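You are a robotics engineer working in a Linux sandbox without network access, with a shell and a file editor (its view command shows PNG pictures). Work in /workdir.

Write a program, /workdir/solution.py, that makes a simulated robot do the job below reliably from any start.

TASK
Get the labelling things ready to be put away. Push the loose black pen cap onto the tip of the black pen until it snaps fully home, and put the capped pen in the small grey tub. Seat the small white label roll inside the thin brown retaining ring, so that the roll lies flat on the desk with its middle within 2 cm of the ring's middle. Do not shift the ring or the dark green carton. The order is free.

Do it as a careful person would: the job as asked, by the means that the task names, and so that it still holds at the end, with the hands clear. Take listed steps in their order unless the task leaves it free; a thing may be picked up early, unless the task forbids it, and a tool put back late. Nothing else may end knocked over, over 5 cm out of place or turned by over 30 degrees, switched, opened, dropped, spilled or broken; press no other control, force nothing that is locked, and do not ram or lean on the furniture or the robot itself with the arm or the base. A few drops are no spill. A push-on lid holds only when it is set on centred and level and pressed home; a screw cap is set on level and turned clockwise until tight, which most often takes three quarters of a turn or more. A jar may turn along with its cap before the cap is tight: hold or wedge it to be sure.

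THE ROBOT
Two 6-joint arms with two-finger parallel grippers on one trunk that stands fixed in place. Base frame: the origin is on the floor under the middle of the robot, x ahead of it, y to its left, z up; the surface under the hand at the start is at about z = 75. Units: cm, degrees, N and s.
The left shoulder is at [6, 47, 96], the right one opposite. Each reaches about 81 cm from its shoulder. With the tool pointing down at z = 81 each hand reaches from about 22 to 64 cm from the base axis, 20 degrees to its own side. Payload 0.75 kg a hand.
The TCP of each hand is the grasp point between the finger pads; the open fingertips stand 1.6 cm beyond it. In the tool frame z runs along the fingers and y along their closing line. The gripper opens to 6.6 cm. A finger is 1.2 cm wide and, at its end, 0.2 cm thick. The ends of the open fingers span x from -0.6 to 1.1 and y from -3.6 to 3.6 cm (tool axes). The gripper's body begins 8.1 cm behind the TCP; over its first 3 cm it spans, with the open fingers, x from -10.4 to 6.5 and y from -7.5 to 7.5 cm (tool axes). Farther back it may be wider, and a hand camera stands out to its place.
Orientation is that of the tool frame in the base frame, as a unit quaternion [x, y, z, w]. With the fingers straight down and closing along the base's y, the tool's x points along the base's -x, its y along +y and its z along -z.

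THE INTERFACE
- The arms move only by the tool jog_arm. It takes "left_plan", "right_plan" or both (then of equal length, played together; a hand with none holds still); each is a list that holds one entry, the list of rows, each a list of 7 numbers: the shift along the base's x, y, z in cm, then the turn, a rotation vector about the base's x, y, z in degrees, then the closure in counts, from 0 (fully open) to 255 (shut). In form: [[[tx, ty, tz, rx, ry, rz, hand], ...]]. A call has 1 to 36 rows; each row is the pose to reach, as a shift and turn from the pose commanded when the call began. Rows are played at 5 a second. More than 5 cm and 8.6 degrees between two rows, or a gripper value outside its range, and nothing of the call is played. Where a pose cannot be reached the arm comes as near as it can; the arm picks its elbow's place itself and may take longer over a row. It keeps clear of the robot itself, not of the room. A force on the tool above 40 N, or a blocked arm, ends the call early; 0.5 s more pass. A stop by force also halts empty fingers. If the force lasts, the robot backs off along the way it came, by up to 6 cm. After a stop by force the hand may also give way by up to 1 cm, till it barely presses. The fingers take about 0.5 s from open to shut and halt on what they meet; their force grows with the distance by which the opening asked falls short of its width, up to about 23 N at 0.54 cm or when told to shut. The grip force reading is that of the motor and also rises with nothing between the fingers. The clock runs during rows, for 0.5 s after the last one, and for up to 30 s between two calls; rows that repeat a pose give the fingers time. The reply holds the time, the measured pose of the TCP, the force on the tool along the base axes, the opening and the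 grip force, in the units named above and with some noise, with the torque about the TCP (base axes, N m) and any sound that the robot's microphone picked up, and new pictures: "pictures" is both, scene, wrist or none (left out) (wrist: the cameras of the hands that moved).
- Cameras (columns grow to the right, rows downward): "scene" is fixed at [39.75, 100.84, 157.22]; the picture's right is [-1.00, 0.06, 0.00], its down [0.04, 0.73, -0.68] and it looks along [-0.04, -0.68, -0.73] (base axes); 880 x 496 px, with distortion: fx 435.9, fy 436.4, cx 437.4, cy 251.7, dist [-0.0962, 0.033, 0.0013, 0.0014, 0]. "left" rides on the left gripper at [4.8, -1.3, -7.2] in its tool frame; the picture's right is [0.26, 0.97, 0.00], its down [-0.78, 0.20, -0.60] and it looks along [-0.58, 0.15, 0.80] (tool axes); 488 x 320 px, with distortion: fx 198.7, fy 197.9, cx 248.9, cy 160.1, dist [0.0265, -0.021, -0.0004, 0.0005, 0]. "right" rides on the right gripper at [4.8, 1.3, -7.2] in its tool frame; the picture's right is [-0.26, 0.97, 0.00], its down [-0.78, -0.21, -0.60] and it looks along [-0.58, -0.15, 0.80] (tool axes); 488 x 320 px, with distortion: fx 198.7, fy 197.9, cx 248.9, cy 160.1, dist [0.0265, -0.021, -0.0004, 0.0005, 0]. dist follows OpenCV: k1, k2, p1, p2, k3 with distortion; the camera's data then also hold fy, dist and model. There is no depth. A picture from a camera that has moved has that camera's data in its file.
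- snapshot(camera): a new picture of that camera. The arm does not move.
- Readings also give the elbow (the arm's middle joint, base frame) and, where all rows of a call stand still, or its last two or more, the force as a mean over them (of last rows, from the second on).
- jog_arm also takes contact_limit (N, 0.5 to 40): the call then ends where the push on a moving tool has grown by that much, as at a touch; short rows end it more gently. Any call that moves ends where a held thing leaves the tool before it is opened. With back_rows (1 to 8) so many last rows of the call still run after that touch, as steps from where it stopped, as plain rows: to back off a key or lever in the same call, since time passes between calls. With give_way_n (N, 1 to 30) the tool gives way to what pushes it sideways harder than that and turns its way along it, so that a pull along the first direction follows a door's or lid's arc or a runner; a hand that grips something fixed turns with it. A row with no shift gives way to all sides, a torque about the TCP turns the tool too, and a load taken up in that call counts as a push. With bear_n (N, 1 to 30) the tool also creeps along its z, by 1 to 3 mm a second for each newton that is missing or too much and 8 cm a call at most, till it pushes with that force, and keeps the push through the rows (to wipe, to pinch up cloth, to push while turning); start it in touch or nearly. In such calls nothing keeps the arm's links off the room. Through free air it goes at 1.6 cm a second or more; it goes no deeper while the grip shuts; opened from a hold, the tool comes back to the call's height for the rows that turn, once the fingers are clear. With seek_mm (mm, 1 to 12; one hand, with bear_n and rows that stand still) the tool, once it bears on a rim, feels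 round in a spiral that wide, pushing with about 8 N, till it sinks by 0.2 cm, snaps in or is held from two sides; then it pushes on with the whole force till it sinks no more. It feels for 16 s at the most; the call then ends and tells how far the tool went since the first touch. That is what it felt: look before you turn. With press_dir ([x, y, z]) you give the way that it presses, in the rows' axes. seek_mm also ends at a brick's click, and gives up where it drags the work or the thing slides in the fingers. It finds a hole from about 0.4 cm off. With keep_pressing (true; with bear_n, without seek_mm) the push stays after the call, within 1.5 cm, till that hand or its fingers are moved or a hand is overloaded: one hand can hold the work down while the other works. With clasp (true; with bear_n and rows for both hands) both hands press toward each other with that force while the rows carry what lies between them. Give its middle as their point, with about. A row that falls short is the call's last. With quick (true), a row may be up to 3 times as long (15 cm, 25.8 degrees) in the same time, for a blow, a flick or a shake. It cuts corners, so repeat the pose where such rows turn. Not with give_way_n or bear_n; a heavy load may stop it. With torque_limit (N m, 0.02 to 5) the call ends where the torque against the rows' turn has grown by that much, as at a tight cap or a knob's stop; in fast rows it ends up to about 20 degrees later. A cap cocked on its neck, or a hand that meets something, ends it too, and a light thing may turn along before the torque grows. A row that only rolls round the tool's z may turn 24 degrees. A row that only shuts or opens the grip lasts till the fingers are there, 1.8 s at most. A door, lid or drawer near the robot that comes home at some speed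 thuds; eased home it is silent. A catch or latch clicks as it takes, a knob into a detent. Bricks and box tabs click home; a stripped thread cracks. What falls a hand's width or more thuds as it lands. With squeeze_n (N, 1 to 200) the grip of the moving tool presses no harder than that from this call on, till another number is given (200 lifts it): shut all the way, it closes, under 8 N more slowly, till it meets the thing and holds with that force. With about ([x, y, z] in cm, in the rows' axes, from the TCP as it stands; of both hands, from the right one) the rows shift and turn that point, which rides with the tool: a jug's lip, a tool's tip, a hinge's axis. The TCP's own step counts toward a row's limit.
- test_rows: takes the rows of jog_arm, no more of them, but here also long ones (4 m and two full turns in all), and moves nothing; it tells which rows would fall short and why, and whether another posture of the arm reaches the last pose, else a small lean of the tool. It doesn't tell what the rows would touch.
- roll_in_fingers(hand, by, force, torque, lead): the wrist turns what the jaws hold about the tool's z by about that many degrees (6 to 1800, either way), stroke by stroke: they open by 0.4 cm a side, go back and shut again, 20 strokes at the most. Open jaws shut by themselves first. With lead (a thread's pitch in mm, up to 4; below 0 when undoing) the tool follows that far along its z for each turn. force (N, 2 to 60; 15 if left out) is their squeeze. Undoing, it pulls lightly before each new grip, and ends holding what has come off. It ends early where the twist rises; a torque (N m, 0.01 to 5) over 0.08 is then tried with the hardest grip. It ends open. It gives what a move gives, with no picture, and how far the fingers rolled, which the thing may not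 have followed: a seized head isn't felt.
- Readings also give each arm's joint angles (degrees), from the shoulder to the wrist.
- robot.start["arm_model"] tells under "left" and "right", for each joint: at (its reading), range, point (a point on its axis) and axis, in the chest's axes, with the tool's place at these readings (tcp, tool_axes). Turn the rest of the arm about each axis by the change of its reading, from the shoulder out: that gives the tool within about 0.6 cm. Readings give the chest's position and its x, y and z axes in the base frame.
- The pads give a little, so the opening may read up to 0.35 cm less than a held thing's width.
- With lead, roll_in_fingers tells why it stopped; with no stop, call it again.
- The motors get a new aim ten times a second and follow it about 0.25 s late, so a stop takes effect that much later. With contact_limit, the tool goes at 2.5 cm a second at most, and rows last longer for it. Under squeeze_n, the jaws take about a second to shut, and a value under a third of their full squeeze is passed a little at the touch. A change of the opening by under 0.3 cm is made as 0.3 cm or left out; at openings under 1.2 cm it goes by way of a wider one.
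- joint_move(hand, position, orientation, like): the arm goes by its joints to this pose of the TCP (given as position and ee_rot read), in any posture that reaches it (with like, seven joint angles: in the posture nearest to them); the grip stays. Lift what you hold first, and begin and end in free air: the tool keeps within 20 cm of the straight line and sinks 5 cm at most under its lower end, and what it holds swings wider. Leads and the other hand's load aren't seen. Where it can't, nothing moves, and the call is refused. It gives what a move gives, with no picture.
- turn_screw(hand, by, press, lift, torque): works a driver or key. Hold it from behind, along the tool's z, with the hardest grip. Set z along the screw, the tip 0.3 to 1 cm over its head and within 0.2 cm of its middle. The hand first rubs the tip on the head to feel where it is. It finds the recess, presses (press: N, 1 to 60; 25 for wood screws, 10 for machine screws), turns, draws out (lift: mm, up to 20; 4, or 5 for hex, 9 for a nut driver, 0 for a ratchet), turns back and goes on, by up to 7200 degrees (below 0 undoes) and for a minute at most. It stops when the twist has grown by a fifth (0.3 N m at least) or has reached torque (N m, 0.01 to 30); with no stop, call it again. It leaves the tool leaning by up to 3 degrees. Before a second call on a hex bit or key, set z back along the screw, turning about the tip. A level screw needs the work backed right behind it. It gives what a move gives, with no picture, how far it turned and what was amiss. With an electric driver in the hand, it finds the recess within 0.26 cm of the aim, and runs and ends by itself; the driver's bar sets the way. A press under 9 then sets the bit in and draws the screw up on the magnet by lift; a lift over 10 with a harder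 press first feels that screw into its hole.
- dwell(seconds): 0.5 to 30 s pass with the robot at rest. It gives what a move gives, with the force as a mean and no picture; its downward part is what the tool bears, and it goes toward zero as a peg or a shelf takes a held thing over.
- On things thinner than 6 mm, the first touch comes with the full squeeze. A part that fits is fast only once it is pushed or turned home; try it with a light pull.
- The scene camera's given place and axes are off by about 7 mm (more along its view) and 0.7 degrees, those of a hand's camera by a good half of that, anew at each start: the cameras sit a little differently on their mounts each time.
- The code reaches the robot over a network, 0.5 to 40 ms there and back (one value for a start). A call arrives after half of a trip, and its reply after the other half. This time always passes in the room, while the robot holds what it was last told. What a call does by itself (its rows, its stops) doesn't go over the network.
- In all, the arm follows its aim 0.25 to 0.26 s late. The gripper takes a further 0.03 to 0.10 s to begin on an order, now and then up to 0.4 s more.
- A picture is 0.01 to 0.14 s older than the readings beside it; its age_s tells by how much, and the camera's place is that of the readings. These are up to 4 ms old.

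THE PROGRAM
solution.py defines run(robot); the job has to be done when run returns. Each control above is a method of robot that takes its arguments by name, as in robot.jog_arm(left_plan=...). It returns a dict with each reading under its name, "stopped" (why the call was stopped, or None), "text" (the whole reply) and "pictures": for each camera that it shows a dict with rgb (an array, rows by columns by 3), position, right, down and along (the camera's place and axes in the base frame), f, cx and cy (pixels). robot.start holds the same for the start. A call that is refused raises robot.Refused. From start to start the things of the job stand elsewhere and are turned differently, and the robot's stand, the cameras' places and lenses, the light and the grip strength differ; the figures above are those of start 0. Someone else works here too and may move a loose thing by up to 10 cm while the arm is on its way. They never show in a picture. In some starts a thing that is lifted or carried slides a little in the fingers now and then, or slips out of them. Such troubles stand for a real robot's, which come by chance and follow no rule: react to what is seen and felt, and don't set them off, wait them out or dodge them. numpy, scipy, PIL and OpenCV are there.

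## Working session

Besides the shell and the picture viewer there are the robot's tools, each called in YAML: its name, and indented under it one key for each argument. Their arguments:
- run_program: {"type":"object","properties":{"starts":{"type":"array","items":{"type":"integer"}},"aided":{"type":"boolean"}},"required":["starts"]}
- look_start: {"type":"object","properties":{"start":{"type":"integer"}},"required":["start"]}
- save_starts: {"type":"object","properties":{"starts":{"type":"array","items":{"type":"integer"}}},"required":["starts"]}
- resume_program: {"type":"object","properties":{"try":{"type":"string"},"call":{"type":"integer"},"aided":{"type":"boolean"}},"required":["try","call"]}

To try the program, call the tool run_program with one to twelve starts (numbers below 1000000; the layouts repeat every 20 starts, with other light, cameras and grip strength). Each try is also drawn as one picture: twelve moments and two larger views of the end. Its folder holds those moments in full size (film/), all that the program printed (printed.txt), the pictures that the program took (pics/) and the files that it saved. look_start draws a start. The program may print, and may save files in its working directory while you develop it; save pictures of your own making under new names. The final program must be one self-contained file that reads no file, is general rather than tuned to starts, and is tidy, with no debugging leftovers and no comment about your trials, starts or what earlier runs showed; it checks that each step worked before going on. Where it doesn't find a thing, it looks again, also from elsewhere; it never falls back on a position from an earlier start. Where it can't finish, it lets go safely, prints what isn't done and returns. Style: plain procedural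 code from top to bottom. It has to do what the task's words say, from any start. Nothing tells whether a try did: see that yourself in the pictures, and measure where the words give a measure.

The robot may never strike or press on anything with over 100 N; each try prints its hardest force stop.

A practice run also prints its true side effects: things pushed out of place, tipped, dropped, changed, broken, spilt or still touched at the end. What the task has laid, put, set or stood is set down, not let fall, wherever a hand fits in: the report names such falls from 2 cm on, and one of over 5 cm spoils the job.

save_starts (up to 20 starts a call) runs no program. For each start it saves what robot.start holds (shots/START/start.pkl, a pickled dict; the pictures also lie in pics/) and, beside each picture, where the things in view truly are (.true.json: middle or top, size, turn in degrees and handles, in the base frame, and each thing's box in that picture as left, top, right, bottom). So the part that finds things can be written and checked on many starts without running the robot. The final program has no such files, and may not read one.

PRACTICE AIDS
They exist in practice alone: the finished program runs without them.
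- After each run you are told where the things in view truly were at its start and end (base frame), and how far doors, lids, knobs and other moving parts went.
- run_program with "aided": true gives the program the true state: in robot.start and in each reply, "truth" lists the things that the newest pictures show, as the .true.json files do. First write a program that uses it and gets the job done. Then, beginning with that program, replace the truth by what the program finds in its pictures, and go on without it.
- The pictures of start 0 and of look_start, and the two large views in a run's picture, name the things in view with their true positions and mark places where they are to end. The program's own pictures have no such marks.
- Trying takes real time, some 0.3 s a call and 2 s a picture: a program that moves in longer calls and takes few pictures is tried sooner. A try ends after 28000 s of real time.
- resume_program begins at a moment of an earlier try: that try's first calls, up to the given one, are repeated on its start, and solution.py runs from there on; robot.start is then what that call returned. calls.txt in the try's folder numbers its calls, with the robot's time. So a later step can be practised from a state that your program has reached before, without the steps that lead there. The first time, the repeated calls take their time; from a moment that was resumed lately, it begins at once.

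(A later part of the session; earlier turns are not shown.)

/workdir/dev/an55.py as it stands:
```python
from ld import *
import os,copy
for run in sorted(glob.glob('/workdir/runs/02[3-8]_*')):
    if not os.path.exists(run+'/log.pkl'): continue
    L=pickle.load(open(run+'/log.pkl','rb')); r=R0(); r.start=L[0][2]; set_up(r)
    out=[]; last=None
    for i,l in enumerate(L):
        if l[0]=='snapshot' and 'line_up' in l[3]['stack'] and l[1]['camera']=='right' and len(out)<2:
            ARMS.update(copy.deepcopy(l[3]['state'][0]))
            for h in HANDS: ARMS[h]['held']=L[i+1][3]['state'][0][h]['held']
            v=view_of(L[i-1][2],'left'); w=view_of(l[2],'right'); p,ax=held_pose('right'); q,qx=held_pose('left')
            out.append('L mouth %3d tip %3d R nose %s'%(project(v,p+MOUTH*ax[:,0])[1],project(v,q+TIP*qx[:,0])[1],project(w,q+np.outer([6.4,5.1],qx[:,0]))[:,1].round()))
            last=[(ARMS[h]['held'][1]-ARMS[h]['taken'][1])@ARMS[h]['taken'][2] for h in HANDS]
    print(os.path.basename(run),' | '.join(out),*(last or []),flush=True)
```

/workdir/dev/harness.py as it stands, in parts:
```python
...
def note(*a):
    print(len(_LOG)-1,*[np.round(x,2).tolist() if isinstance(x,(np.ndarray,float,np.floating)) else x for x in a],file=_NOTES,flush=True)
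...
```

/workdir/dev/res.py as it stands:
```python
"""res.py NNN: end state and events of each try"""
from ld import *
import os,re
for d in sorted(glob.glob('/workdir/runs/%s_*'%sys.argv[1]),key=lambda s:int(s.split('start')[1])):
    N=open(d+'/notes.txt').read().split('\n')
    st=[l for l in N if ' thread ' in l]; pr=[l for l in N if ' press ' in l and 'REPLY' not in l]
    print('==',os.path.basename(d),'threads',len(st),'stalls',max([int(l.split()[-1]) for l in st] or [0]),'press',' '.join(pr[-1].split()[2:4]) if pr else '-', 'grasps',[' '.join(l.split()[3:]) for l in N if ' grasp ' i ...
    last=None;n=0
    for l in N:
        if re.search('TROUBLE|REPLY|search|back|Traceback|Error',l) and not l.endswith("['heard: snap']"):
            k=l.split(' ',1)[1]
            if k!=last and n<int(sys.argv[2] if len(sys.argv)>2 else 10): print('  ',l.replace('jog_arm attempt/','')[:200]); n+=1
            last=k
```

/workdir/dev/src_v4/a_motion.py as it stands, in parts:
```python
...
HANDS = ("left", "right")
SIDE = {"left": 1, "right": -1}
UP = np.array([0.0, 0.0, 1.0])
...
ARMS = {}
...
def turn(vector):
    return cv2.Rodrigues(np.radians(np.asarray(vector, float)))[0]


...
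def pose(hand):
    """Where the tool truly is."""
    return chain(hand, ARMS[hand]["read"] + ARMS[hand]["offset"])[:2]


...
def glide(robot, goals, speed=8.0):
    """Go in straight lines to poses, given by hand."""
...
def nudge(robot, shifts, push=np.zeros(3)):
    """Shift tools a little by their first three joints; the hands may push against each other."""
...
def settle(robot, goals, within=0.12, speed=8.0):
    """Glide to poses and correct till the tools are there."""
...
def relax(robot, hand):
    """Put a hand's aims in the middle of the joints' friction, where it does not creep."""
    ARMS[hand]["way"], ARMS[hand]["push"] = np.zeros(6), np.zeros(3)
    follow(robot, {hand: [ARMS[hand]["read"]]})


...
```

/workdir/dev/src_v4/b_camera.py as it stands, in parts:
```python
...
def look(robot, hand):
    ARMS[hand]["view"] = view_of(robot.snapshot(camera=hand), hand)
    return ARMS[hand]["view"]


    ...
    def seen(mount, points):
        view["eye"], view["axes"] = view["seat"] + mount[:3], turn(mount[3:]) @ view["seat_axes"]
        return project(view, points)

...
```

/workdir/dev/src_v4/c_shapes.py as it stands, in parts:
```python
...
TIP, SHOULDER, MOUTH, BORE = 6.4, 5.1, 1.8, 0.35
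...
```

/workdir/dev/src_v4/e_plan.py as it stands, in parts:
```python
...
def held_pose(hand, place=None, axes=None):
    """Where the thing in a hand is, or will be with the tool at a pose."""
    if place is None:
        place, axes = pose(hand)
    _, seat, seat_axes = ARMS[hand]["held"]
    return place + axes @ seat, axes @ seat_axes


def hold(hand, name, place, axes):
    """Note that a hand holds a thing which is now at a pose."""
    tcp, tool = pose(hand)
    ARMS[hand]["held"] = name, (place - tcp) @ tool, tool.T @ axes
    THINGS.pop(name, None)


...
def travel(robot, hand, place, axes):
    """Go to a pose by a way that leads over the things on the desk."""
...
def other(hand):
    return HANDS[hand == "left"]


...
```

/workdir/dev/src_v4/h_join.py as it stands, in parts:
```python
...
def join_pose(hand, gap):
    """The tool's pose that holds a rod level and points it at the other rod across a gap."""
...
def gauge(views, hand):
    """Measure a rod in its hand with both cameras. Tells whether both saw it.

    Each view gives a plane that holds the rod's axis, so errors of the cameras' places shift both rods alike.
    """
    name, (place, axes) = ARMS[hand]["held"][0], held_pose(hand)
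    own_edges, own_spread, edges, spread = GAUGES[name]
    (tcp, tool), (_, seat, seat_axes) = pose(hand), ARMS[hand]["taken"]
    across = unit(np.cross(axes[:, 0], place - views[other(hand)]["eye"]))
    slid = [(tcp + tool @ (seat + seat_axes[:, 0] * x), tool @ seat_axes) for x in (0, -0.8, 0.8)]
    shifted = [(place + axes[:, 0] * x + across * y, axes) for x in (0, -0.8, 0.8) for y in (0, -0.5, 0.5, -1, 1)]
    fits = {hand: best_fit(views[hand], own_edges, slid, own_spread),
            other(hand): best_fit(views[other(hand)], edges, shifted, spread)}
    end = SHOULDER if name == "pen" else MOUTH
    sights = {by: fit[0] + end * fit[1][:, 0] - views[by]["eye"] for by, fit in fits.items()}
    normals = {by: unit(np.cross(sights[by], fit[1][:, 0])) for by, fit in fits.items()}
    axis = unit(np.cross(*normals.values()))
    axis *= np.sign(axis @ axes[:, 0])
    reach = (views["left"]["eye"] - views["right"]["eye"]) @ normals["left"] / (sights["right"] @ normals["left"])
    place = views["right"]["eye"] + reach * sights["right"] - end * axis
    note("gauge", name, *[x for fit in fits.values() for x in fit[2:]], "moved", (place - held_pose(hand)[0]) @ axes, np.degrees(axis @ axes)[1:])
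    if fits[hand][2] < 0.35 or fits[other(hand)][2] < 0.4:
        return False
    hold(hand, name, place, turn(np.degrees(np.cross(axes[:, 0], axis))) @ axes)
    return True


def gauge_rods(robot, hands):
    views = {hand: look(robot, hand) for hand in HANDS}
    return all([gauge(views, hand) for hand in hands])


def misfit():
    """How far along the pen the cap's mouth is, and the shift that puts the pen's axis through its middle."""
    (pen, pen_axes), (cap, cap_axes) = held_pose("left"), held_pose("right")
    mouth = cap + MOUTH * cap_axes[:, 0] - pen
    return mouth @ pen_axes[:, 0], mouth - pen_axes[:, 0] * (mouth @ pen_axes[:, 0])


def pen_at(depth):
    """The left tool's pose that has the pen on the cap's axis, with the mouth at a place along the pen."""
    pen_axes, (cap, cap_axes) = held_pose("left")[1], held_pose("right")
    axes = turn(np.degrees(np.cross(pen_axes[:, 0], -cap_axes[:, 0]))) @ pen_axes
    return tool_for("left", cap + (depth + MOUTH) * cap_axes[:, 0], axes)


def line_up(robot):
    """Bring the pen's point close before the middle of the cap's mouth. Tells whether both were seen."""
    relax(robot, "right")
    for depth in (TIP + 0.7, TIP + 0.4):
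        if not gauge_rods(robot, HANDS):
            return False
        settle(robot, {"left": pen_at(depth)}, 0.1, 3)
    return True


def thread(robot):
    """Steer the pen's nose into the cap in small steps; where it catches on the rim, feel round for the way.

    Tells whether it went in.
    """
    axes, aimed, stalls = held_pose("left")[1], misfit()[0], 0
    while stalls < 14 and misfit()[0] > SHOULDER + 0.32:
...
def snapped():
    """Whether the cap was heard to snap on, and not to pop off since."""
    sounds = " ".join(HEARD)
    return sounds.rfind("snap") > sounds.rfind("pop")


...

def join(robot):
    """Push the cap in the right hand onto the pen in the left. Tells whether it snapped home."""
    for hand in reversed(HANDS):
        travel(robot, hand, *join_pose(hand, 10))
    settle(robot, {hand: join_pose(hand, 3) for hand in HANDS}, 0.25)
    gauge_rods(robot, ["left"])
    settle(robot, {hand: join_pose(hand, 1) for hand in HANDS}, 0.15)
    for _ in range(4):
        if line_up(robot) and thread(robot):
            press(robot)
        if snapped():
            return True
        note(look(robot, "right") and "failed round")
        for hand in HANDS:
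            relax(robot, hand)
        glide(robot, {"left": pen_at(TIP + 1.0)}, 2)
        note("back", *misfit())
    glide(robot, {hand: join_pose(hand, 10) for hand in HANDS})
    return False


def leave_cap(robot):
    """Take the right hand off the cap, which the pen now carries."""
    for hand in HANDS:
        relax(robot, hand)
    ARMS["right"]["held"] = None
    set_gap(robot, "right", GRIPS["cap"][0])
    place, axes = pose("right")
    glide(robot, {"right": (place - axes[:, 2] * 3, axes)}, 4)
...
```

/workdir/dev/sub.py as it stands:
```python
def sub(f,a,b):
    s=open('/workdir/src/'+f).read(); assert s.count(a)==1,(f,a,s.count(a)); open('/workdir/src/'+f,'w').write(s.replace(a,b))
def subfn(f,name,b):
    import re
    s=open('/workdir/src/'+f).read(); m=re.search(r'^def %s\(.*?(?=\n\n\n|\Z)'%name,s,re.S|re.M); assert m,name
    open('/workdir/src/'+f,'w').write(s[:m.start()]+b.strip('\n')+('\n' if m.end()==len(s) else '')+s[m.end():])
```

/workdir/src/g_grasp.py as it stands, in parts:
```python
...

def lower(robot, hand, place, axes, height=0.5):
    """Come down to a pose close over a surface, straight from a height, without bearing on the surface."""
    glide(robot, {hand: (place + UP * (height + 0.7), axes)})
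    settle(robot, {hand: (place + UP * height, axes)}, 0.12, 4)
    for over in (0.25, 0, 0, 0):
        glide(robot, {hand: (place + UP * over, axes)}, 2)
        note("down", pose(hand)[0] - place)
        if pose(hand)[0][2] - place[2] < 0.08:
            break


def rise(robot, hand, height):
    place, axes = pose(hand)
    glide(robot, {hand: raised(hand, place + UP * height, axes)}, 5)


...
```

```bash
cd /workdir/dev; python3 - <<'E'
from sub import *
subfn('g_grasp.py','lower','''
def lower(robot, hand, place, axes, height=0.5):
    """Come down to a pose close over a surface, straight from a height, without bearing on the surface."""
    glide(robot, {hand: (place + UP * (height + 0.7), axes)})
    settle(robot, {hand: (place + UP * height, axes)}, 0.12, 4)
    for tries_left in (2, 1, 0):
        for _ in range(3):
            if pose(hand)[0][2] > place[2] + 0.08:
                glide(robot, {hand: (place, axes)}, 2)
                note("down", pose(hand)[0] - place)
        if not tries_left or pose(hand)[0][2] > place[2] - 0.12:
            break
        nudge(robot, {hand: UP * 0.12})
        note("down up", pose(hand)[0] - place)
''')
sub('h_join.py','fits[other(hand)][2] < 0.4:','fits[other(hand)][2] < 0.53:')
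subfn('h_join.py','line_up','''
def line_up(robot):
    """Bring the pen's point close before the middle of the cap's mouth. Tells whether both were seen.

    The first look is from above and beside the cap's axis, where the left camera has the mouth well in its picture.
    """
    relax(robot, "right")
    place, axes = pen_at(TIP + 1.0)
    settle(robot, {"left": (place + held_pose("left")[1][:, 2] - 1.2 * axes[:, 1], axes)}, 0.25, 4)
    if not gauge_rods(robot, HANDS):
        return False
    settle(robot, {"left": pen_at(TIP + 0.6)}, 0.1, 3)
    gauge_rods(robot, HANDS)
    settle(robot, {"left": pen_at(TIP + 0.4)}, 0.1, 3)
    return True
''')
subfn('h_join.py','join','''
def join(robot):
    """Push the cap in the right hand onto the pen in the left. Tells whether it snapped home.

    No camera sees how the cap is pitched between the fingers, so each round takes another guess at that.
    """
    for hand in sorted(HANDS, key=lambda hand: SIDE[hand] * pose(hand)[0][1]):
        travel(robot, hand, *join_pose(hand, 10))
    settle(robot, {hand: join_pose(hand, 3) for hand in HANDS}, 0.25)
    gauge_rods(robot, ["left"])
    settle(robot, {hand: join_pose(hand, 2) for hand in HANDS}, 0.25)
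    for change in (1, 4, -8):
        place, axes = held_pose("right")
        hold("right", "cap", place, axes @ turn([0, -change, 0]))
        if line_up(robot) and thread(robot):
            press(robot)
        if snapped():
            return True
        note(look(robot, "right") and "failed round")
        for hand in HANDS:
            relax(robot, hand)
        glide(robot, {"left": pen_at(TIP + 1.0)}, 2)
        note("back", *misfit())
    for hand in HANDS:
        ARMS[hand]["held"] = ARMS[hand]["taken"]
    glide(robot, {hand: join_pose(hand, 10) for hand in HANDS})
    return False
''')
E
cat > t9.py <<'E'

_TUBS={0: [41.5, 23.1], 1: [43.7, 25.6], 2: [45.6, 15.8], 3: [35.9, 25.4], 4: [34.9, 22.5], 5: [40.2, 20.3], 6: [48.3, 18.4], 7: [38.8, 30.8], 8: [45.8, 17.4], 9: [35.9, 14.5], 10: [46.5, 18.0], 11: [46.2, 17.3], 12: [46.6, 8.9], 13: [41.2, 29.4], 14: [36.0, 16.8], 15: [42.0, 9.3], 16: [43.1, 15.9], 17: [45.8, 34.6], 18: [43.2, 36.5], 19: [46.0, 36.9]}
def _layout(robot):
    c=[x for x in robot.start["truth"] if x["name"]=="desk waste tub"][0]["centre"]
    return min(_TUBS,key=lambda s:abs(_TUBS[s][0]-c[0])+abs(_TUBS[s][1]-c[1]))
_SKIP={2:1,5:2,8:3,11:3,18:3}
_N=[]
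_press=press
def press(robot):
    _N.append(1)
    if len(_N)>_SKIP.get(_layout(robot),0): _press(robot)
    else: note("TROUBLE injected: no press")
E
python3 build.py t9.py
```

```text
(no output)
```

run_program:
  starts: [50,52,42,45,48,51]
  aided: true

```text
start 50: the program ran to its end; ended at 280 s after 179 calls; force stops 0; side effects: none; picture: runs/029_start50/film.png
truly, at the start (base frame, cm): gel pen middle [57.0, -0.8, 85.8], turned -90.0 degrees; desk waste tub middle [46.5, 18.0, 78.0], turned -118.0 degrees; small label roll middle [58.0, -28.2, 76.8], turned 114.0 degrees; bare desk strip top [47.7, 8.0, 75.0], turned -90.0 degrees; pen cap middle [52.7, -8.5, 85.7], turned 0.0 degrees; sealed cragfil carton middle [53.0, -5.0, 80.1], turned -90.0 degrees; brown rubber band middle [42.1, -39.5, 75.1], turned -89.0 degrees; tester switch middle [69.4, -29.6, 78.9], turned to -12.0 degrees (shut -12.0, open 12.0); test key middle [74.8, -29.6, 78.8], slid to -0.0 (shut 0.0, open 0.2); sponge middle [67.0, -45.0, 76.6]; bare phone screen middle [71.2, 8.5, 75.4], turned -93.0 degrees; screen tester middle [76.0, -24.0, 77.4], turned -90.0 degrees; contact bar middle [79.2, -11.8, 85.2], turned to 110.0 degrees (shut 0.0, open 110.0)
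truly, at the end (base frame, cm): gel pen middle [46.9, 17.2, 78.1], turned 33.0 degrees; desk waste tub middle [46.5, 18.1, 78.0], turned -118.0 degrees; small label roll middle [42.2, -39.5, 76.8], turned 111.0 degrees; bare desk strip top [47.7, 8.0, 75.0], turned -90.0 degrees; pen cap middle [44.1, 22.9, 76.4], turned -154.0 degrees; brown rubber band middle [42.1, -39.5, 75.1], turned -89.0 degrees; near dust flap of the y-series carton middle [61.7, 47.5, 86.7], turned to 142.0 degrees (shut 0.0, open 150.0); y-series carton tuck flap middle [72.8, 41.1, 95.7], turned to 18.0 degrees (shut 4.0, open 90.0); sealed cragfil carton middle [53.0, -5.0, 80.1], turned -90.0 degrees; y-series carton lid middle [72.8, 41.0, 90.4], turned to 100.0 degrees (shut 0.0, open 175.0); tester switch middle [69.4, -29.6, 78.9], turned to -12.0 degrees (shut -12.0, open 12.0); sponge middle [67.0, -45.0, 76.6]; lot k pouch middle [72.1, 32.4, 77.2]; lot k pouch middle [71.9, 32.4, 76.3]; lot k pouch middle [71.7, 32.4, 75.4]; test key middle [74.8, -29.6, 78.8], slid to -0.0 (shut 0.0, open 0.2)
truly, parts that move: tester switch turns from -12 (shut) to 12 (open) degrees: -12 at the start, -12 to -12 on the way, -12 at the end; test key slides from 0 (shut) to 2 (open) mm: -0 at the start, -0 to -0 on the way, -0 at the end; contact bar turns from 0 (shut) to 110 (open) degrees: 110 at the start, 110 to 110 on the way, 110 at the end; near dust flap of the y-series carton turns from 0 (shut) to 150 (open) degrees: 142 at the start, 142 to 142 on the way, 142 at the end; y-series carton tuck flap turns from 4 (shut) to 90 (open) degrees: 18 at the start, 18 to 18 on the way, 18 at the end; y-series carton lid turns from 0 (shut) to 175 (open) degrees: 100 at the start, 100 to 100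 on the way, 100 at the end
done: cap the pen
done: put the pen in the tub
done: seat the roll in the ring

start 52: the program ran to its end; ended at 298 s after 208 calls; force stops 0; side effects: none; picture: runs/029_start52/film.png
truly, at the start (base frame, cm): gel pen middle [57.0, -0.8, 85.8], turned -90.0 degrees; desk waste tub middle [46.6, 8.9, 78.0], turned 60.0 degrees; small label roll middle [57.9, -31.4, 76.8], turned -64.0 degrees; bare desk strip top [47.7, 8.0, 75.0], turned -90.0 degrees; brown rubber band middle [40.7, -26.7, 75.1], turned -89.0 degrees; pen cap middle [52.7, -8.5, 85.7], turned 0.0 degrees; near dust flap of the y-series carton middle [61.7, 47.5, 86.7], turned to 142.0 degrees (shut 0.0, open 150.0); sealed cragfil carton middle [53.0, -5.0, 80.1], turned -90.0 degrees; ink pad middle [67.0, 62.0, 75.6], turned -90.0 degrees; tester switch middle [69.4, -29.6, 78.9], turned to -12.0 degrees (shut -12.0, open 12.0); y-series carton tuck flap middle [72.8, 41.1, 95.7], turned to 18.0 degrees (shut 4.0, open 90.0); sponge middle [67.0, -45.0, 76.6]; rubber stamp middle [76.0, 62.0, 78.9], turned -90.0 degrees; y-series carton lid middle [72.8, 41.0, 90.4], turned to 100.0 degrees (shut 0.0, open 175.0)
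truly, at the end (base frame, cm): gel pen middle [46.0, 8.8, 77.9], turned -82.0 degrees; desk waste tub middle [47.1, 8.9, 78.0], turned 60.0 degrees; small label roll middle [40.8, -26.7, 76.8], turned -63.0 degrees; bare desk strip top [47.7, 8.0, 75.0], turned -90.0 degrees; brown rubber band middle [40.7, -26.7, 75.1], turned -89.0 degrees; near dust flap of the y-series carton middle [61.7, 47.5, 86.7], turned to 142.0 degrees (shut 0.0, open 150.0); pen cap middle [52.4, 9.5, 76.2], turned 65.0 degrees; y-series carton tuck flap middle [72.8, 41.1, 95.7], turned to 18.0 degrees (shut 4.0, open 90.0); sealed cragfil carton middle [53.0, -5.0, 80.1], turned -90.0 degrees; tester switch middle [69.4, -29.6, 78.9], turned to -12.0 degrees (shut -12.0, open 12.0); y-series carton lid middle [72.8, 41.0, 90.4], turned to 100.0 degrees (shut 0.0, open 175.0); sponge middle [67.0, -45.0, 76.6]; lot k pouch middle [72.1, 32.4, 77.2]; test key middle [74.8, -29.6, 78.8], slid to -0.0 (shut 0.0, open 0.2); lot k pouch middle [71.9, 32.4, 76.3]; protective film middle [71.9, 17.5, 75.6], its own corners [[63.4, 20.4, 75.6], [63.9, 13.5, 75.6], [79.6, 14.6, 75.6], [79.1, 21.5, 75.6]], 100% lying open
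truly, parts that move: near dust flap of the y-series carton turns from 0 (shut) to 150 (open) degrees: 142 at the start, 142 to 142 on the way, 142 at the end; tester switch turns from -12 (shut) to 12 (open) degrees: -12 at the start, -12 to -12 on the way, -12 at the end; y-series carton tuck flap turns from 4 (shut) to 90 (open) degrees: 18 at the start, 18 to 18 on the way, 18 at the end; y-series carton lid turns from 0 (shut) to 175 (open) degrees: 100 at the start, 100 to 100 on the way, 100 at the end; test key slides from 0 (shut) to 2 (open) mm: -0 at the start, -0 to -0 on the way, -0 at the end; contact bar turns from 0 (shut) to 110 (open) degrees: 110 at the start, 110 to 110 on the way, 110 at the end
cap_pen: the fingers missed the pen
done: cap the pen
done: put the pen in the tub
done: seat the roll in the ring

start 42: the program ran to its end; ended at 250 s after 181 calls; force stops 0; side effects: none; picture: runs/029_start42/film.png
truly, at the start (base frame, cm): gel pen middle [52.0, 4.2, 85.8], turned -90.0 degrees; desk waste tub middle [45.6, 15.8, 78.0], turned 42.0 degrees; small label roll middle [52.2, -23.3, 76.8], turned -53.0 degrees; bare desk strip top [42.7, 13.0, 75.0], turned -90.0 degrees; near dust flap of the y-series carton middle [56.7, 52.5, 86.7], turned to 142.0 degrees (shut 0.0, open 150.0); ink pad middle [62.0, 67.0, 75.6], turned -90.0 degrees; pen cap middle [47.7, -3.5, 85.7], turned 0.0 degrees; y-series carton tuck flap middle [67.8, 46.1, 95.7], turned to 18.0 degrees (shut 4.0, open 90.0); brown rubber band middle [39.5, -30.1, 75.1], turned -89.0 degrees; y-series carton lid middle [67.8, 46.0, 90.4], turned to 100.0 degrees (shut 0.0, open 175.0); rubber stamp middle [71.0, 67.0, 78.9], turned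 -90.0 degrees; sealed cragfil carton middle [48.0, 0.0, 80.1], turned -90.0 degrees; tuck-top y-series carton middle [68.0, 52.0, 80.1], turned -92.0 degrees
truly, at the end (base frame, cm): gel pen middle [45.5, 16.6, 78.1], turned -166.0 degrees; desk waste tub middle [45.6, 15.5, 78.0], turned 42.0 degrees; small label roll middle [39.5, -30.1, 76.8], turned -52.0 degrees; bare desk strip top [42.7, 13.0, 75.0], turned -90.0 degrees; brown rubber band middle [39.5, -30.1, 75.1], turned -89.0 degrees; near dust flap of the y-series carton middle [56.7, 52.5, 86.7], turned to 142.0 degrees (shut 0.0, open 150.0); y-series carton tuck flap middle [67.8, 46.1, 95.7], turned to 18.0 degrees (shut 4.0, open 90.0); tester switch middle [64.4, -24.6, 78.9], turned to -12.0 degrees (shut -12.0, open 12.0); y-series carton lid middle [67.8, 46.0, 90.4], turned to 100.0 degrees (shut 0.0, open 175.0); pen cap middle [46.2, 10.2, 76.4], turned 3.0 degrees; sponge middle [62.0, -40.0, 76.6]; lot k pouch middle [67.1, 37.3, 77.2]; test key middle [69.8, -24.6, 78.8], slid to -0.0 (shut 0.0, open 0.2); lot k pouch middle [67.0, 37.4, 76.3]; protective film middle [66.9, 22.4, 75.6], its own corners [[58.4, 25.4, 75.6], [58.9, 18.5, 75.6], [74.6, 19.6, 75.6], [74.1, 26.5, 75.6]], 100% lying open; filmed phone screen middle [66.5, 22.5, 75.4], turned -86.0 degrees
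truly, parts that move: near dust flap of the y-series carton turns from 0 (shut) to 150 (open) degrees: 142 at the start, 142 to 142 on the way, 142 at the end; y-series carton tuck flap turns from 4 (shut) to 90 (open) degrees: 18 at the start, 18 to 18 on the way, 18 at the end; y-series carton lid turns from 0 (shut) to 175 (open) degrees: 100 at the start, 100 to 100 on the way, 100 at the end; tester switch turns from -12 (shut) to 12 (open) degrees: -12 at the start, -12 to -12 on the way, -12 at the end; test key slides from 0 (shut) to 2 (open) mm: -0 at the start, -0 to -0 on the way, -0 at the end; contact bar turns from 0 (shut) to 110 (open) degrees: 110 at the start, 110 to 110 on the way, 110 at the end
done: cap the pen
done: put the pen in the tub
done: seat the roll in the ring

start 45: the program ran to its end; ended at 262 s after 201 calls; force stops 0; side effects: none; picture: runs/029_start45/film.png
truly, at the start (base frame, cm): gel pen middle [52.0, 4.2, 85.8], turned -90.0 degrees; desk waste tub middle [40.2, 20.3, 78.0], turned 127.0 degrees; small label roll middle [48.3, -15.9, 76.8], turned -111.0 degrees; pen cap middle [47.7, -3.5, 85.7], turned 0.0 degrees; brown rubber band middle [36.4, -14.5, 75.1], turned -89.0 degrees; sealed cragfil carton middle [48.0, 0.0, 80.1], turned -90.0 degrees; tester switch middle [64.4, -24.6, 78.9], turned to -12.0 degrees (shut -12.0, open 12.0); near dust flap of the y-series carton middle [56.7, 52.5, 86.7], turned to 142.0 degrees (shut 0.0, open 150.0); test key middle [69.8, -24.6, 78.8], slid to -0.0 (shut 0.0, open 0.2); sponge middle [62.0, -40.0, 76.6]; screen tester middle [71.0, -19.0, 77.4], turned -90.0 degrees; contact bar middle [74.2, -6.9, 85.2], turned to 110.0 degrees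 (shut 0.0, open 110.0); ink pad middle [62.0, 67.0, 75.6], turned -90.0 degrees; y-series carton tuck flap middle [67.8, 46.1, 95.7], turned to 18.0 degrees (shut 4.0, open 90.0); lot h pouch middle [67.1, 3.2, 75.6]; y-series carton lid middle [67.8, 46.0, 90.4], turned to 100.0 degrees (shut 0.0, open 175.0)
truly, at the end (base frame, cm): gel pen middle [41.0, 20.3, 77.9], turned 97.0 degrees; desk waste tub middle [39.9, 20.3, 78.0], turned 127.0 degrees; small label roll middle [36.3, -14.5, 76.8], turned -110.0 degrees; pen cap middle [34.6, 20.1, 76.2], turned -119.0 degrees; brown rubber band middle [36.4, -14.5, 75.1], turned -89.0 degrees; near dust flap of the y-series carton middle [56.7, 52.5, 86.7], turned to 142.0 degrees (shut 0.0, open 150.0); y-series carton tuck flap middle [67.8, 46.1, 95.7], turned to 18.0 degrees (shut 4.0, open 90.0); tester switch middle [64.4, -24.6, 78.9], turned to -12.0 degrees (shut -12.0, open 12.0); y-series carton lid middle [67.8, 46.0, 90.4], turned to 100.0 degrees (shut 0.0, open 175.0); sponge middle [62.0, -40.0, 76.6]; lot k pouch middle [67.1, 37.3, 77.2]; test key middle [69.8, -24.6, 78.8], slid to -0.0 (shut 0.0, open 0.2); lot k pouch middle [67.0, 37.4, 76.3]; protective film middle [66.9, 22.4, 75.6], its own corners [[58.4, 25.4, 75.6], [58.9, 18.5, 75.6], [74.6, 19.6, 75.6], [74.1, 26.5, 75.6]], 100% lying open; filmed phone screen middle [66.5, 22.5, 75.4], turned -86.0 degrees; lot k pouch middle [66.7, 37.3, 75.4]
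truly, parts that move: tester switch turns from -12 (shut) to 12 (open) degrees: -12 at the start, -12 to -12 on the way, -12 at the end; near dust flap of the y-series carton turns from 0 (shut) to 150 (open) degrees: 142 at the start, 142 to 142 on the way, 142 at the end; test key slides from 0 (shut) to 2 (open) mm: -0 at the start, -0 to -0 on the way, -0 at the end; contact bar turns from 0 (shut) to 110 (open) degrees: 110 at the start, 110 to 110 on the way, 110 at the end; y-series carton tuck flap turns from 4 (shut) to 90 (open) degrees: 18 at the start, 18 to 18 on the way, 18 at the end; y-series carton lid turns from 0 (shut) to 175 (open) degrees: 100 at the start, 100 to 100 on the way, 100 at the end
done: cap the pen
done: put the pen in the tub
done: seat the roll in the ring

start 48: the program ran to its end; ended at 475 s after 333 calls; force stops 0; side effects: none; picture: runs/029_start48/film.png
truly, at the start (base frame, cm): gel pen middle [52.0, 4.2, 85.8], turned -90.0 degrees; desk waste tub middle [45.8, 17.4, 78.0], turned -38.0 degrees; small label roll middle [40.4, -13.5, 76.8], turned -50.0 degrees; bare desk strip top [42.7, 13.0, 75.0], turned -90.0 degrees; pen cap middle [47.7, -3.5, 85.7], turned 0.0 degrees; brown rubber band middle [36.2, -25.7, 75.1], turned -89.0 degrees; sealed cragfil carton middle [48.0, 0.0, 80.1], turned -90.0 degrees; tester switch middle [64.4, -24.6, 78.9], turned to -12.0 degrees (shut -12.0, open 12.0); bare phone screen middle [66.2, 13.5, 75.4], turned -93.0 degrees; silicone work mat middle [67.5, 13.0, 75.1], turned -89.0 degrees; protective film middle [66.9, 22.4, 75.6], its own corners [[58.4, 25.4, 75.6], [58.9, 18.5, 75.6], [74.6, 19.6, 75.6], [74.1, 26.5, 75.6]], 100% lying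 open; filmed phone screen middle [66.5, 22.5, 75.4], turned -86.0 degrees; test key middle [69.8, -24.6, 78.8], slid to -0.0 (shut 0.0, open 0.2); lot h pouch middle [67.1, 3.2, 75.6]; contact bar middle [74.2, -6.9, 85.2], turned to 110.0 degrees (shut 0.0, open 110.0); screen tester middle [71.0, -19.0, 77.4], turned -90.0 degrees
truly, at the end (base frame, cm): gel pen middle [46.7, 17.7, 77.9], turned 110.0 degrees; desk waste tub middle [45.7, 17.4, 78.0], turned -38.0 degrees; small label roll middle [36.3, -25.7, 76.8], turned -49.0 degrees; bare desk strip top [42.7, 13.0, 75.0], turned -90.0 degrees; brown rubber band middle [36.2, -25.7, 75.1], turned -89.0 degrees; pen cap middle [40.6, 15.8, 76.2], turned -96.0 degrees; near dust flap of the y-series carton middle [56.7, 52.5, 86.7], turned to 142.0 degrees (shut 0.0, open 150.0); tester switch middle [64.4, -24.6, 78.9], turned to -12.0 degrees (shut -12.0, open 12.0); y-series carton tuck flap middle [67.8, 46.1, 95.7], turned to 18.0 degrees (shut 4.0, open 90.0); sponge middle [62.0, -40.0, 76.6]; y-series carton lid middle [67.8, 46.0, 90.4], turned to 100.0 degrees (shut 0.0, open 175.0); lot k pouch middle [67.1, 37.3, 77.2]; test key middle [69.8, -24.6, 78.8], slid to -0.0 (shut 0.0, open 0.2); lot k pouch middle [67.0, 37.4, 76.3]; protective film middle [66.9, 22.4, 75.6], its own corners [[58.4, 25.4, 75.6], [58.9, 18.5, 75.6], [74.6, 19.6, 75.6], [74.1, 26.5, 75.6]], 100% lying open; filmed phone screen middle [66.5, 22.5, 75.4], turned -86.0 degrees
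truly, parts that move: tester switch turns from -12 (shut) to 12 (open) degrees: -12 at the start, -12 to -12 on the way, -12 at the end; test key slides from 0 (shut) to 2 (open) mm: -0 at the start, -0 to -0 on the way, -0 at the end; contact bar turns from 0 (shut) to 110 (open) degrees: 110 at the start, 110 to 110 on the way, 110 at the end; near dust flap of the y-series carton turns from 0 (shut) to 150 (open) degrees: 142 at the start, 142 to 142 on the way, 142 at the end; y-series carton tuck flap turns from 4 (shut) to 90 (open) degrees: 18 at the start, 18 to 18 on the way, 18 at the end; y-series carton lid turns from 0 (shut) to 175 (open) degrees: 100 at the start, 100 to 100 on the way, 100 at the end
cap_pen: the cap does not snap on
seat_roll: the roll slipped out of the fingers
done: cap the pen
done: put the pen in the tub
done: seat the roll in the ring

start 51: the program ran to its end; ended at 403 s after 250 calls; force stops 0; side effects: none; picture: runs/029_start51/film.png
truly, at the start (base frame, cm): gel pen middle [57.0, 4.2, 85.8], turned -90.0 degrees; desk waste tub middle [46.2, 17.3, 78.0], turned -40.0 degrees; small label roll middle [56.0, -11.4, 76.8], turned -13.0 degrees; bare desk strip top [47.7, 13.0, 75.0], turned -90.0 degrees; pen cap middle [52.7, -3.5, 85.7], turned 0.0 degrees; sealed cragfil carton middle [53.0, 0.0, 80.1], turned -90.0 degrees; brown rubber band middle [50.5, -31.9, 75.1], turned -89.0 degrees; tester switch middle [69.4, -24.6, 78.9], turned to -12.0 degrees (shut -12.0, open 12.0); sponge middle [67.0, -40.0, 76.6]
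truly, at the end (base frame, cm): gel pen middle [53.2, 2.3, 85.8], turned -105.0 degrees; desk waste tub middle [46.2, 17.3, 78.0], turned -40.0 degrees; small label roll middle [50.1, -31.6, 76.8], turned 17.0 degrees; bare desk strip top [47.7, 13.0, 75.0], turned -90.0 degrees; brown rubber band middle [50.5, -31.9, 75.1], turned -89.0 degrees; near dust flap of the y-series carton middle [61.7, 52.5, 86.7], turned to 142.0 degrees (shut 0.0, open 150.0); pen cap middle [53.2, -1.9, 85.7], turned -76.0 degrees; y-series carton tuck flap middle [72.8, 46.1, 95.7], turned to 18.0 degrees (shut 4.0, open 90.0); tester switch middle [69.4, -24.6, 78.9], turned to -12.0 degrees (shut -12.0, open 12.0); y-series carton lid middle [72.8, 46.0, 90.4], turned to 100.0 degrees (shut 0.0, open 175.0); sponge middle [67.0, -40.0, 76.6]; sealed cragfil carton middle [53.2, 0.3, 80.1], turned -89.0 degrees; lot k pouch middle [72.1, 37.3, 77.2]; lot k pouch middle [72.0, 37.4, 76.3]; test key middle [74.8, -24.6, 78.8], slid to -0.0 (shut 0.0, open 0.2); lot k pouch middle [71.7, 37.3, 75.4]
truly, parts that move: tester switch turns from -12 (shut) to 12 (open) degrees: -12 at the start, -12 to -12 on the way, -12 at the end; near dust flap of the y-series carton turns from 0 (shut) to 150 (open) degrees: 142 at the start, 142 to 142 on the way, 142 at the end; y-series carton tuck flap turns from 4 (shut) to 90 (open) degrees: 18 at the start, 18 to 18 on the way, 18 at the end; y-series carton lid turns from 0 (shut) to 175 (open) degrees: 100 at the start, 100 to 100 on the way, 100 at the end; test key slides from 0 (shut) to 2 (open) mm: -0 at the start, -0 to -0 on the way, -0 at the end; contact bar turns from 0 (shut) to 110 (open) degrees: 110 at the start, 110 to 110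 on the way, 110 at the end
cap_pen: the cap does not snap on
cap_pen: the pen or the cap lies where it cannot be gripped
cap_pen: the pen or the cap lies where it cannot be gripped
cap_pen: the pen or the cap lies where it cannot be gripped
cap_pen: the pen or the cap lies where it cannot be gripped
NOT DONE: cap the pen
NOT DONE: put the pen in the tub
done: seat the roll in the ring
```

```bash
cd /workdir/dev; python3 res.py 029 12; for s in 52 51; do echo; grep -vE " thread | press |gauge" ../runs/029_start$s/notes.txt | cut -c1-150 | head -52 | tail -45; done; python3 an55.py 2>/dev/null | tail -0; grep -h "gauge cap" ../runs/029_*/notes.txt | awk '{print $4,$6}' | tr '\n' ';'
```

```text
== 029_start42 threads 18 stalls 0 press 6.0 5.07 grasps ['45 0 True 0.4', '45 0 True 0.4'] 3 done
   88 TROUBLE injected: no press
   92 back 7.41 [-0.03, 0.0, -0.18]
== 029_start45 threads 29 stalls 0 press 6.0 5.14 grasps ['45 0 True 0.4', '45 0 True 0.4'] 3 done
   86 TROUBLE injected: no press
   90 back 7.21 [0.03, 0.0, -0.05]
   113 TROUBLE injected: no press
   117 back 7.36 [0.07, 0.02, -0.22]
== 029_start48 threads 43 stalls 0 press 4.5 5.12 grasps ['45 0 True 0.32', '45 0 True 0.4', '45 0 True 0.4', '45 0 True 0.4'] 3 done
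   93 TROUBLE injected: no press
   97 back 7.26 [-0.01, -0.0, 0.26]
   117 TROUBLE injected: no press
   121 back 7.36 [0.07, 0.0, 0.02]
   143 TROUBLE injected: no press
   147 back 7.24 [0.0, 0.0, 0.03]
   177 TROUBLE cap_pen the cap does not snap on
   293 REPLY seat_roll/<genexpr>/take/rise/glide/follow/play stopped in row 6 (right hand): the held thing left the tool; the commanded pose is now the measured one []
   293 TROUBLE seat_roll the roll slipped out of the fingers
   300 search roll [40.65, -13.27, 78.7] 0.0
== 029_start50 threads 10 stalls 0 press 6.0 5.16 grasps ['45 -10 True 0.16', '45 -15 True 0.16', '45 0 True 0.4'] 3 done
   43 TROUBLE gone before closing pen
   52 search pen [52.45, -4.69, 85.29] -1.61
== 029_start51 threads 28 stalls 0 press - grasps ['45 0 True 0.32', '45 0 True 0.4', '45 0 True 0.4'] 1 done
   90 TROUBLE injected: no press
   94 back 7.41 [0.02, -0.0, 0.05]
   115 TROUBLE injected: no press
   119 back 7.24 [-0.09, -0.03, 0.31]
   137 TROUBLE injected: no press
   141 back 7.18 [-0.09, 0.0, 0.06]
   173 TROUBLE cap_pen the cap does not snap on
   194 TROUBLE cap_pen the pen or the cap lies where it cannot be gripped
== 029_start52 threads 20 stalls 7 press 4.5 5.35 grasps ['45 -5 True 0.24', '45 -5 True 0.24', '45 0 True 0.4'] 3 done
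   51 TROUBLE cap_pen the fingers missed the pen

25 [57, 62, 71, 68, 29, 13, 58, 52, 2, 9, 67, 93, 32, 51, 52, 59]
25 carton [53.16, -4.54, 85.28] 0.35
25 tub [46.79, 9.21, 80.95] 149.88
25 roll [58.03, -30.94, 78.78] 0.0
25 ring [40.93, -26.33, 74.98] 0.01
25 pen [57.09, -0.27, 85.9] -0.07
25 cap [52.93, -8.31, 85.86] 92.06
28 grasp 0 45 -5 True 0.4
34 seen pen [57.2, -0.46, 85.55] 0.2
34 grasp 0 45 -5 True 0.24
45 down [-0.09, -0.09, 0.55]
46 down [0.11, 0.04, 0.09]
47 down [0.14, 0.03, 0.43]
49 gap pen 0.0
51 TROUBLE cap_pen the fingers missed the pen
52 grasp 0 45 -5 True 0.24
58 seen pen [57.16, -0.4, 85.56] 0.81
58 grasp 0 45 -5 True 0.24
69 down [0.04, -0.17, 0.12]
70 down [0.12, 0.05, 0.08]
72 gap pen 0.84
76 grasp 0 45 0 True 0.4
82 seen cap [52.78, -8.32, 85.95] 90.23
82 grasp 0 45 0 True 0.4
93 down [-0.04, 0.03, -0.12]
94 down up [0.06, -0.01, -0.12]
95 down up [0.13, -0.04, 0.05]
97 gap cap 0.89
147 REPLY jog_arm attempt/cap_pen/join/press/press/nudge/play None ['heard: snap']
161 seen tub [46.67, 9.24, 80.69] 148.75
166 tub [0.4, 0.01, 0.02]
170 in tub [44.33, 8.9, 78.19] 0.64 189
179 seen roll [58.03, -31.02, 78.72] -0.0
185 down [-0.07, -0.08, -0.06]
187 gap roll 2.83
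190 roll in hand [0.1, -0.02, -0.04] [-0.16, -0.2, 0.0] 0.74
192 roll in hand [-0.0, -0.03, -0.0] [-0.03, -0.1, 0.0] 0.74
194 roll in hand [0.01, -0.01, -0.01] [-0.01, 0.16, -0.0] 0.75
194 seen ring [40.88, -26.43, 75.07] 0.02
198 down [-0.0, -0.07, 0.12]
199 down [0.01, -0.07, 0.1]
200 down [0.11, 0.03, 0.09]
207 seated [40.91, -26.37, 78.66] [0.01, 0.0] 0.78 [40.93, -26.39, 75.05] 0.58
208 cpu 36.0

28 grasp 0 45 0 True 0.4
34 seen pen [56.46, 3.37, 85.69] -0.77
34 grasp 0 45 0 True 0.32
39 down [0.01, 0.07, -0.05]
41 gap pen 0.84
45 grasp 0 45 0 True 0.4
51 seen cap [52.15, -3.45, 84.76] 90.69
51 grasp 0 45 0 True 0.4
60 down [0.03, -0.02, 0.05]
62 gap cap 1.12
90 TROUBLE injected: no press
91 failed round
94 back 7.41 [0.02, -0.0, 0.05]
115 TROUBLE injected: no press
116 failed round
119 back 7.24 [-0.09, -0.03, 0.31]
137 TROUBLE injected: no press
138 failed round
141 back 7.18 [-0.09, 0.0, 0.06]
156 down [0.04, -0.12, 0.8]
157 down [0.14, -0.16, 0.75]
158 down [0.17, -0.17, 0.79]
169 down [0.03, 0.03, 0.09]
170 down [0.07, 0.01, 0.03]
173 TROUBLE cap_pen the cap does not snap on
176 grasp 0 45 0 True 0.4
183 seen pen [52.53, 2.28, 85.69] -13.93
183 grasp 0 45 0 True 0.4
188 down [-0.05, 0.01, 0.03]
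190 gap pen 0.84
194 TROUBLE cap_pen the pen or the cap lies where it cannot be gripped
195 TROUBLE cap_pen the pen or the cap lies where it cannot be gripped
196 TROUBLE cap_pen the pen or the cap lies where it cannot be gripped
197 TROUBLE cap_pen the pen or the cap lies where it cannot be gripped
202 down [0.01, -0.02, 0.02]
214 seen roll [55.32, -11.05, 77.57] -0.0
224 down [0.09, 0.02, 0.2]
225 down [0.18, 0.07, 0.11]
226 down [0.18, 0.07, 0.1]
228 gap roll 3.05
231 roll in hand [-0.06, -0.13, 0.02] [5.03, -2.59, -0.01] 0.71
233 roll in hand [0.02, 0.08, -0.04] [0.71, -0.02, 0.04] 0.72
235 roll in hand [-0.02, -0.02, -0.02] [0.22, -0.05, 0.0] 0.62
235 seen ring [49.85, -31.53, 74.17] -0.0
240 down [-0.03, 0.04, 0.28]
0.63 0.92;0.63 0.87;0.65 0.83;0.63 0.91;0.79 0.94;0.79 0.92;0.76 0.83;0.79 0.89;0.79 0.95;0.81 0.89;0.65 0.91;0.65 0.91;0.62 0.88;0.58 0.83;0.63 0.89;0.63 0.84;0.71 0.93;0.68 0.86;0.64 0.93;0.63 0.87;0.71 0.92;0.69 0.9;0.71 0.93;0.7 0.9;0.7 0.95;0.7 0.88;0.65 0.93;0.65 0.92;
```

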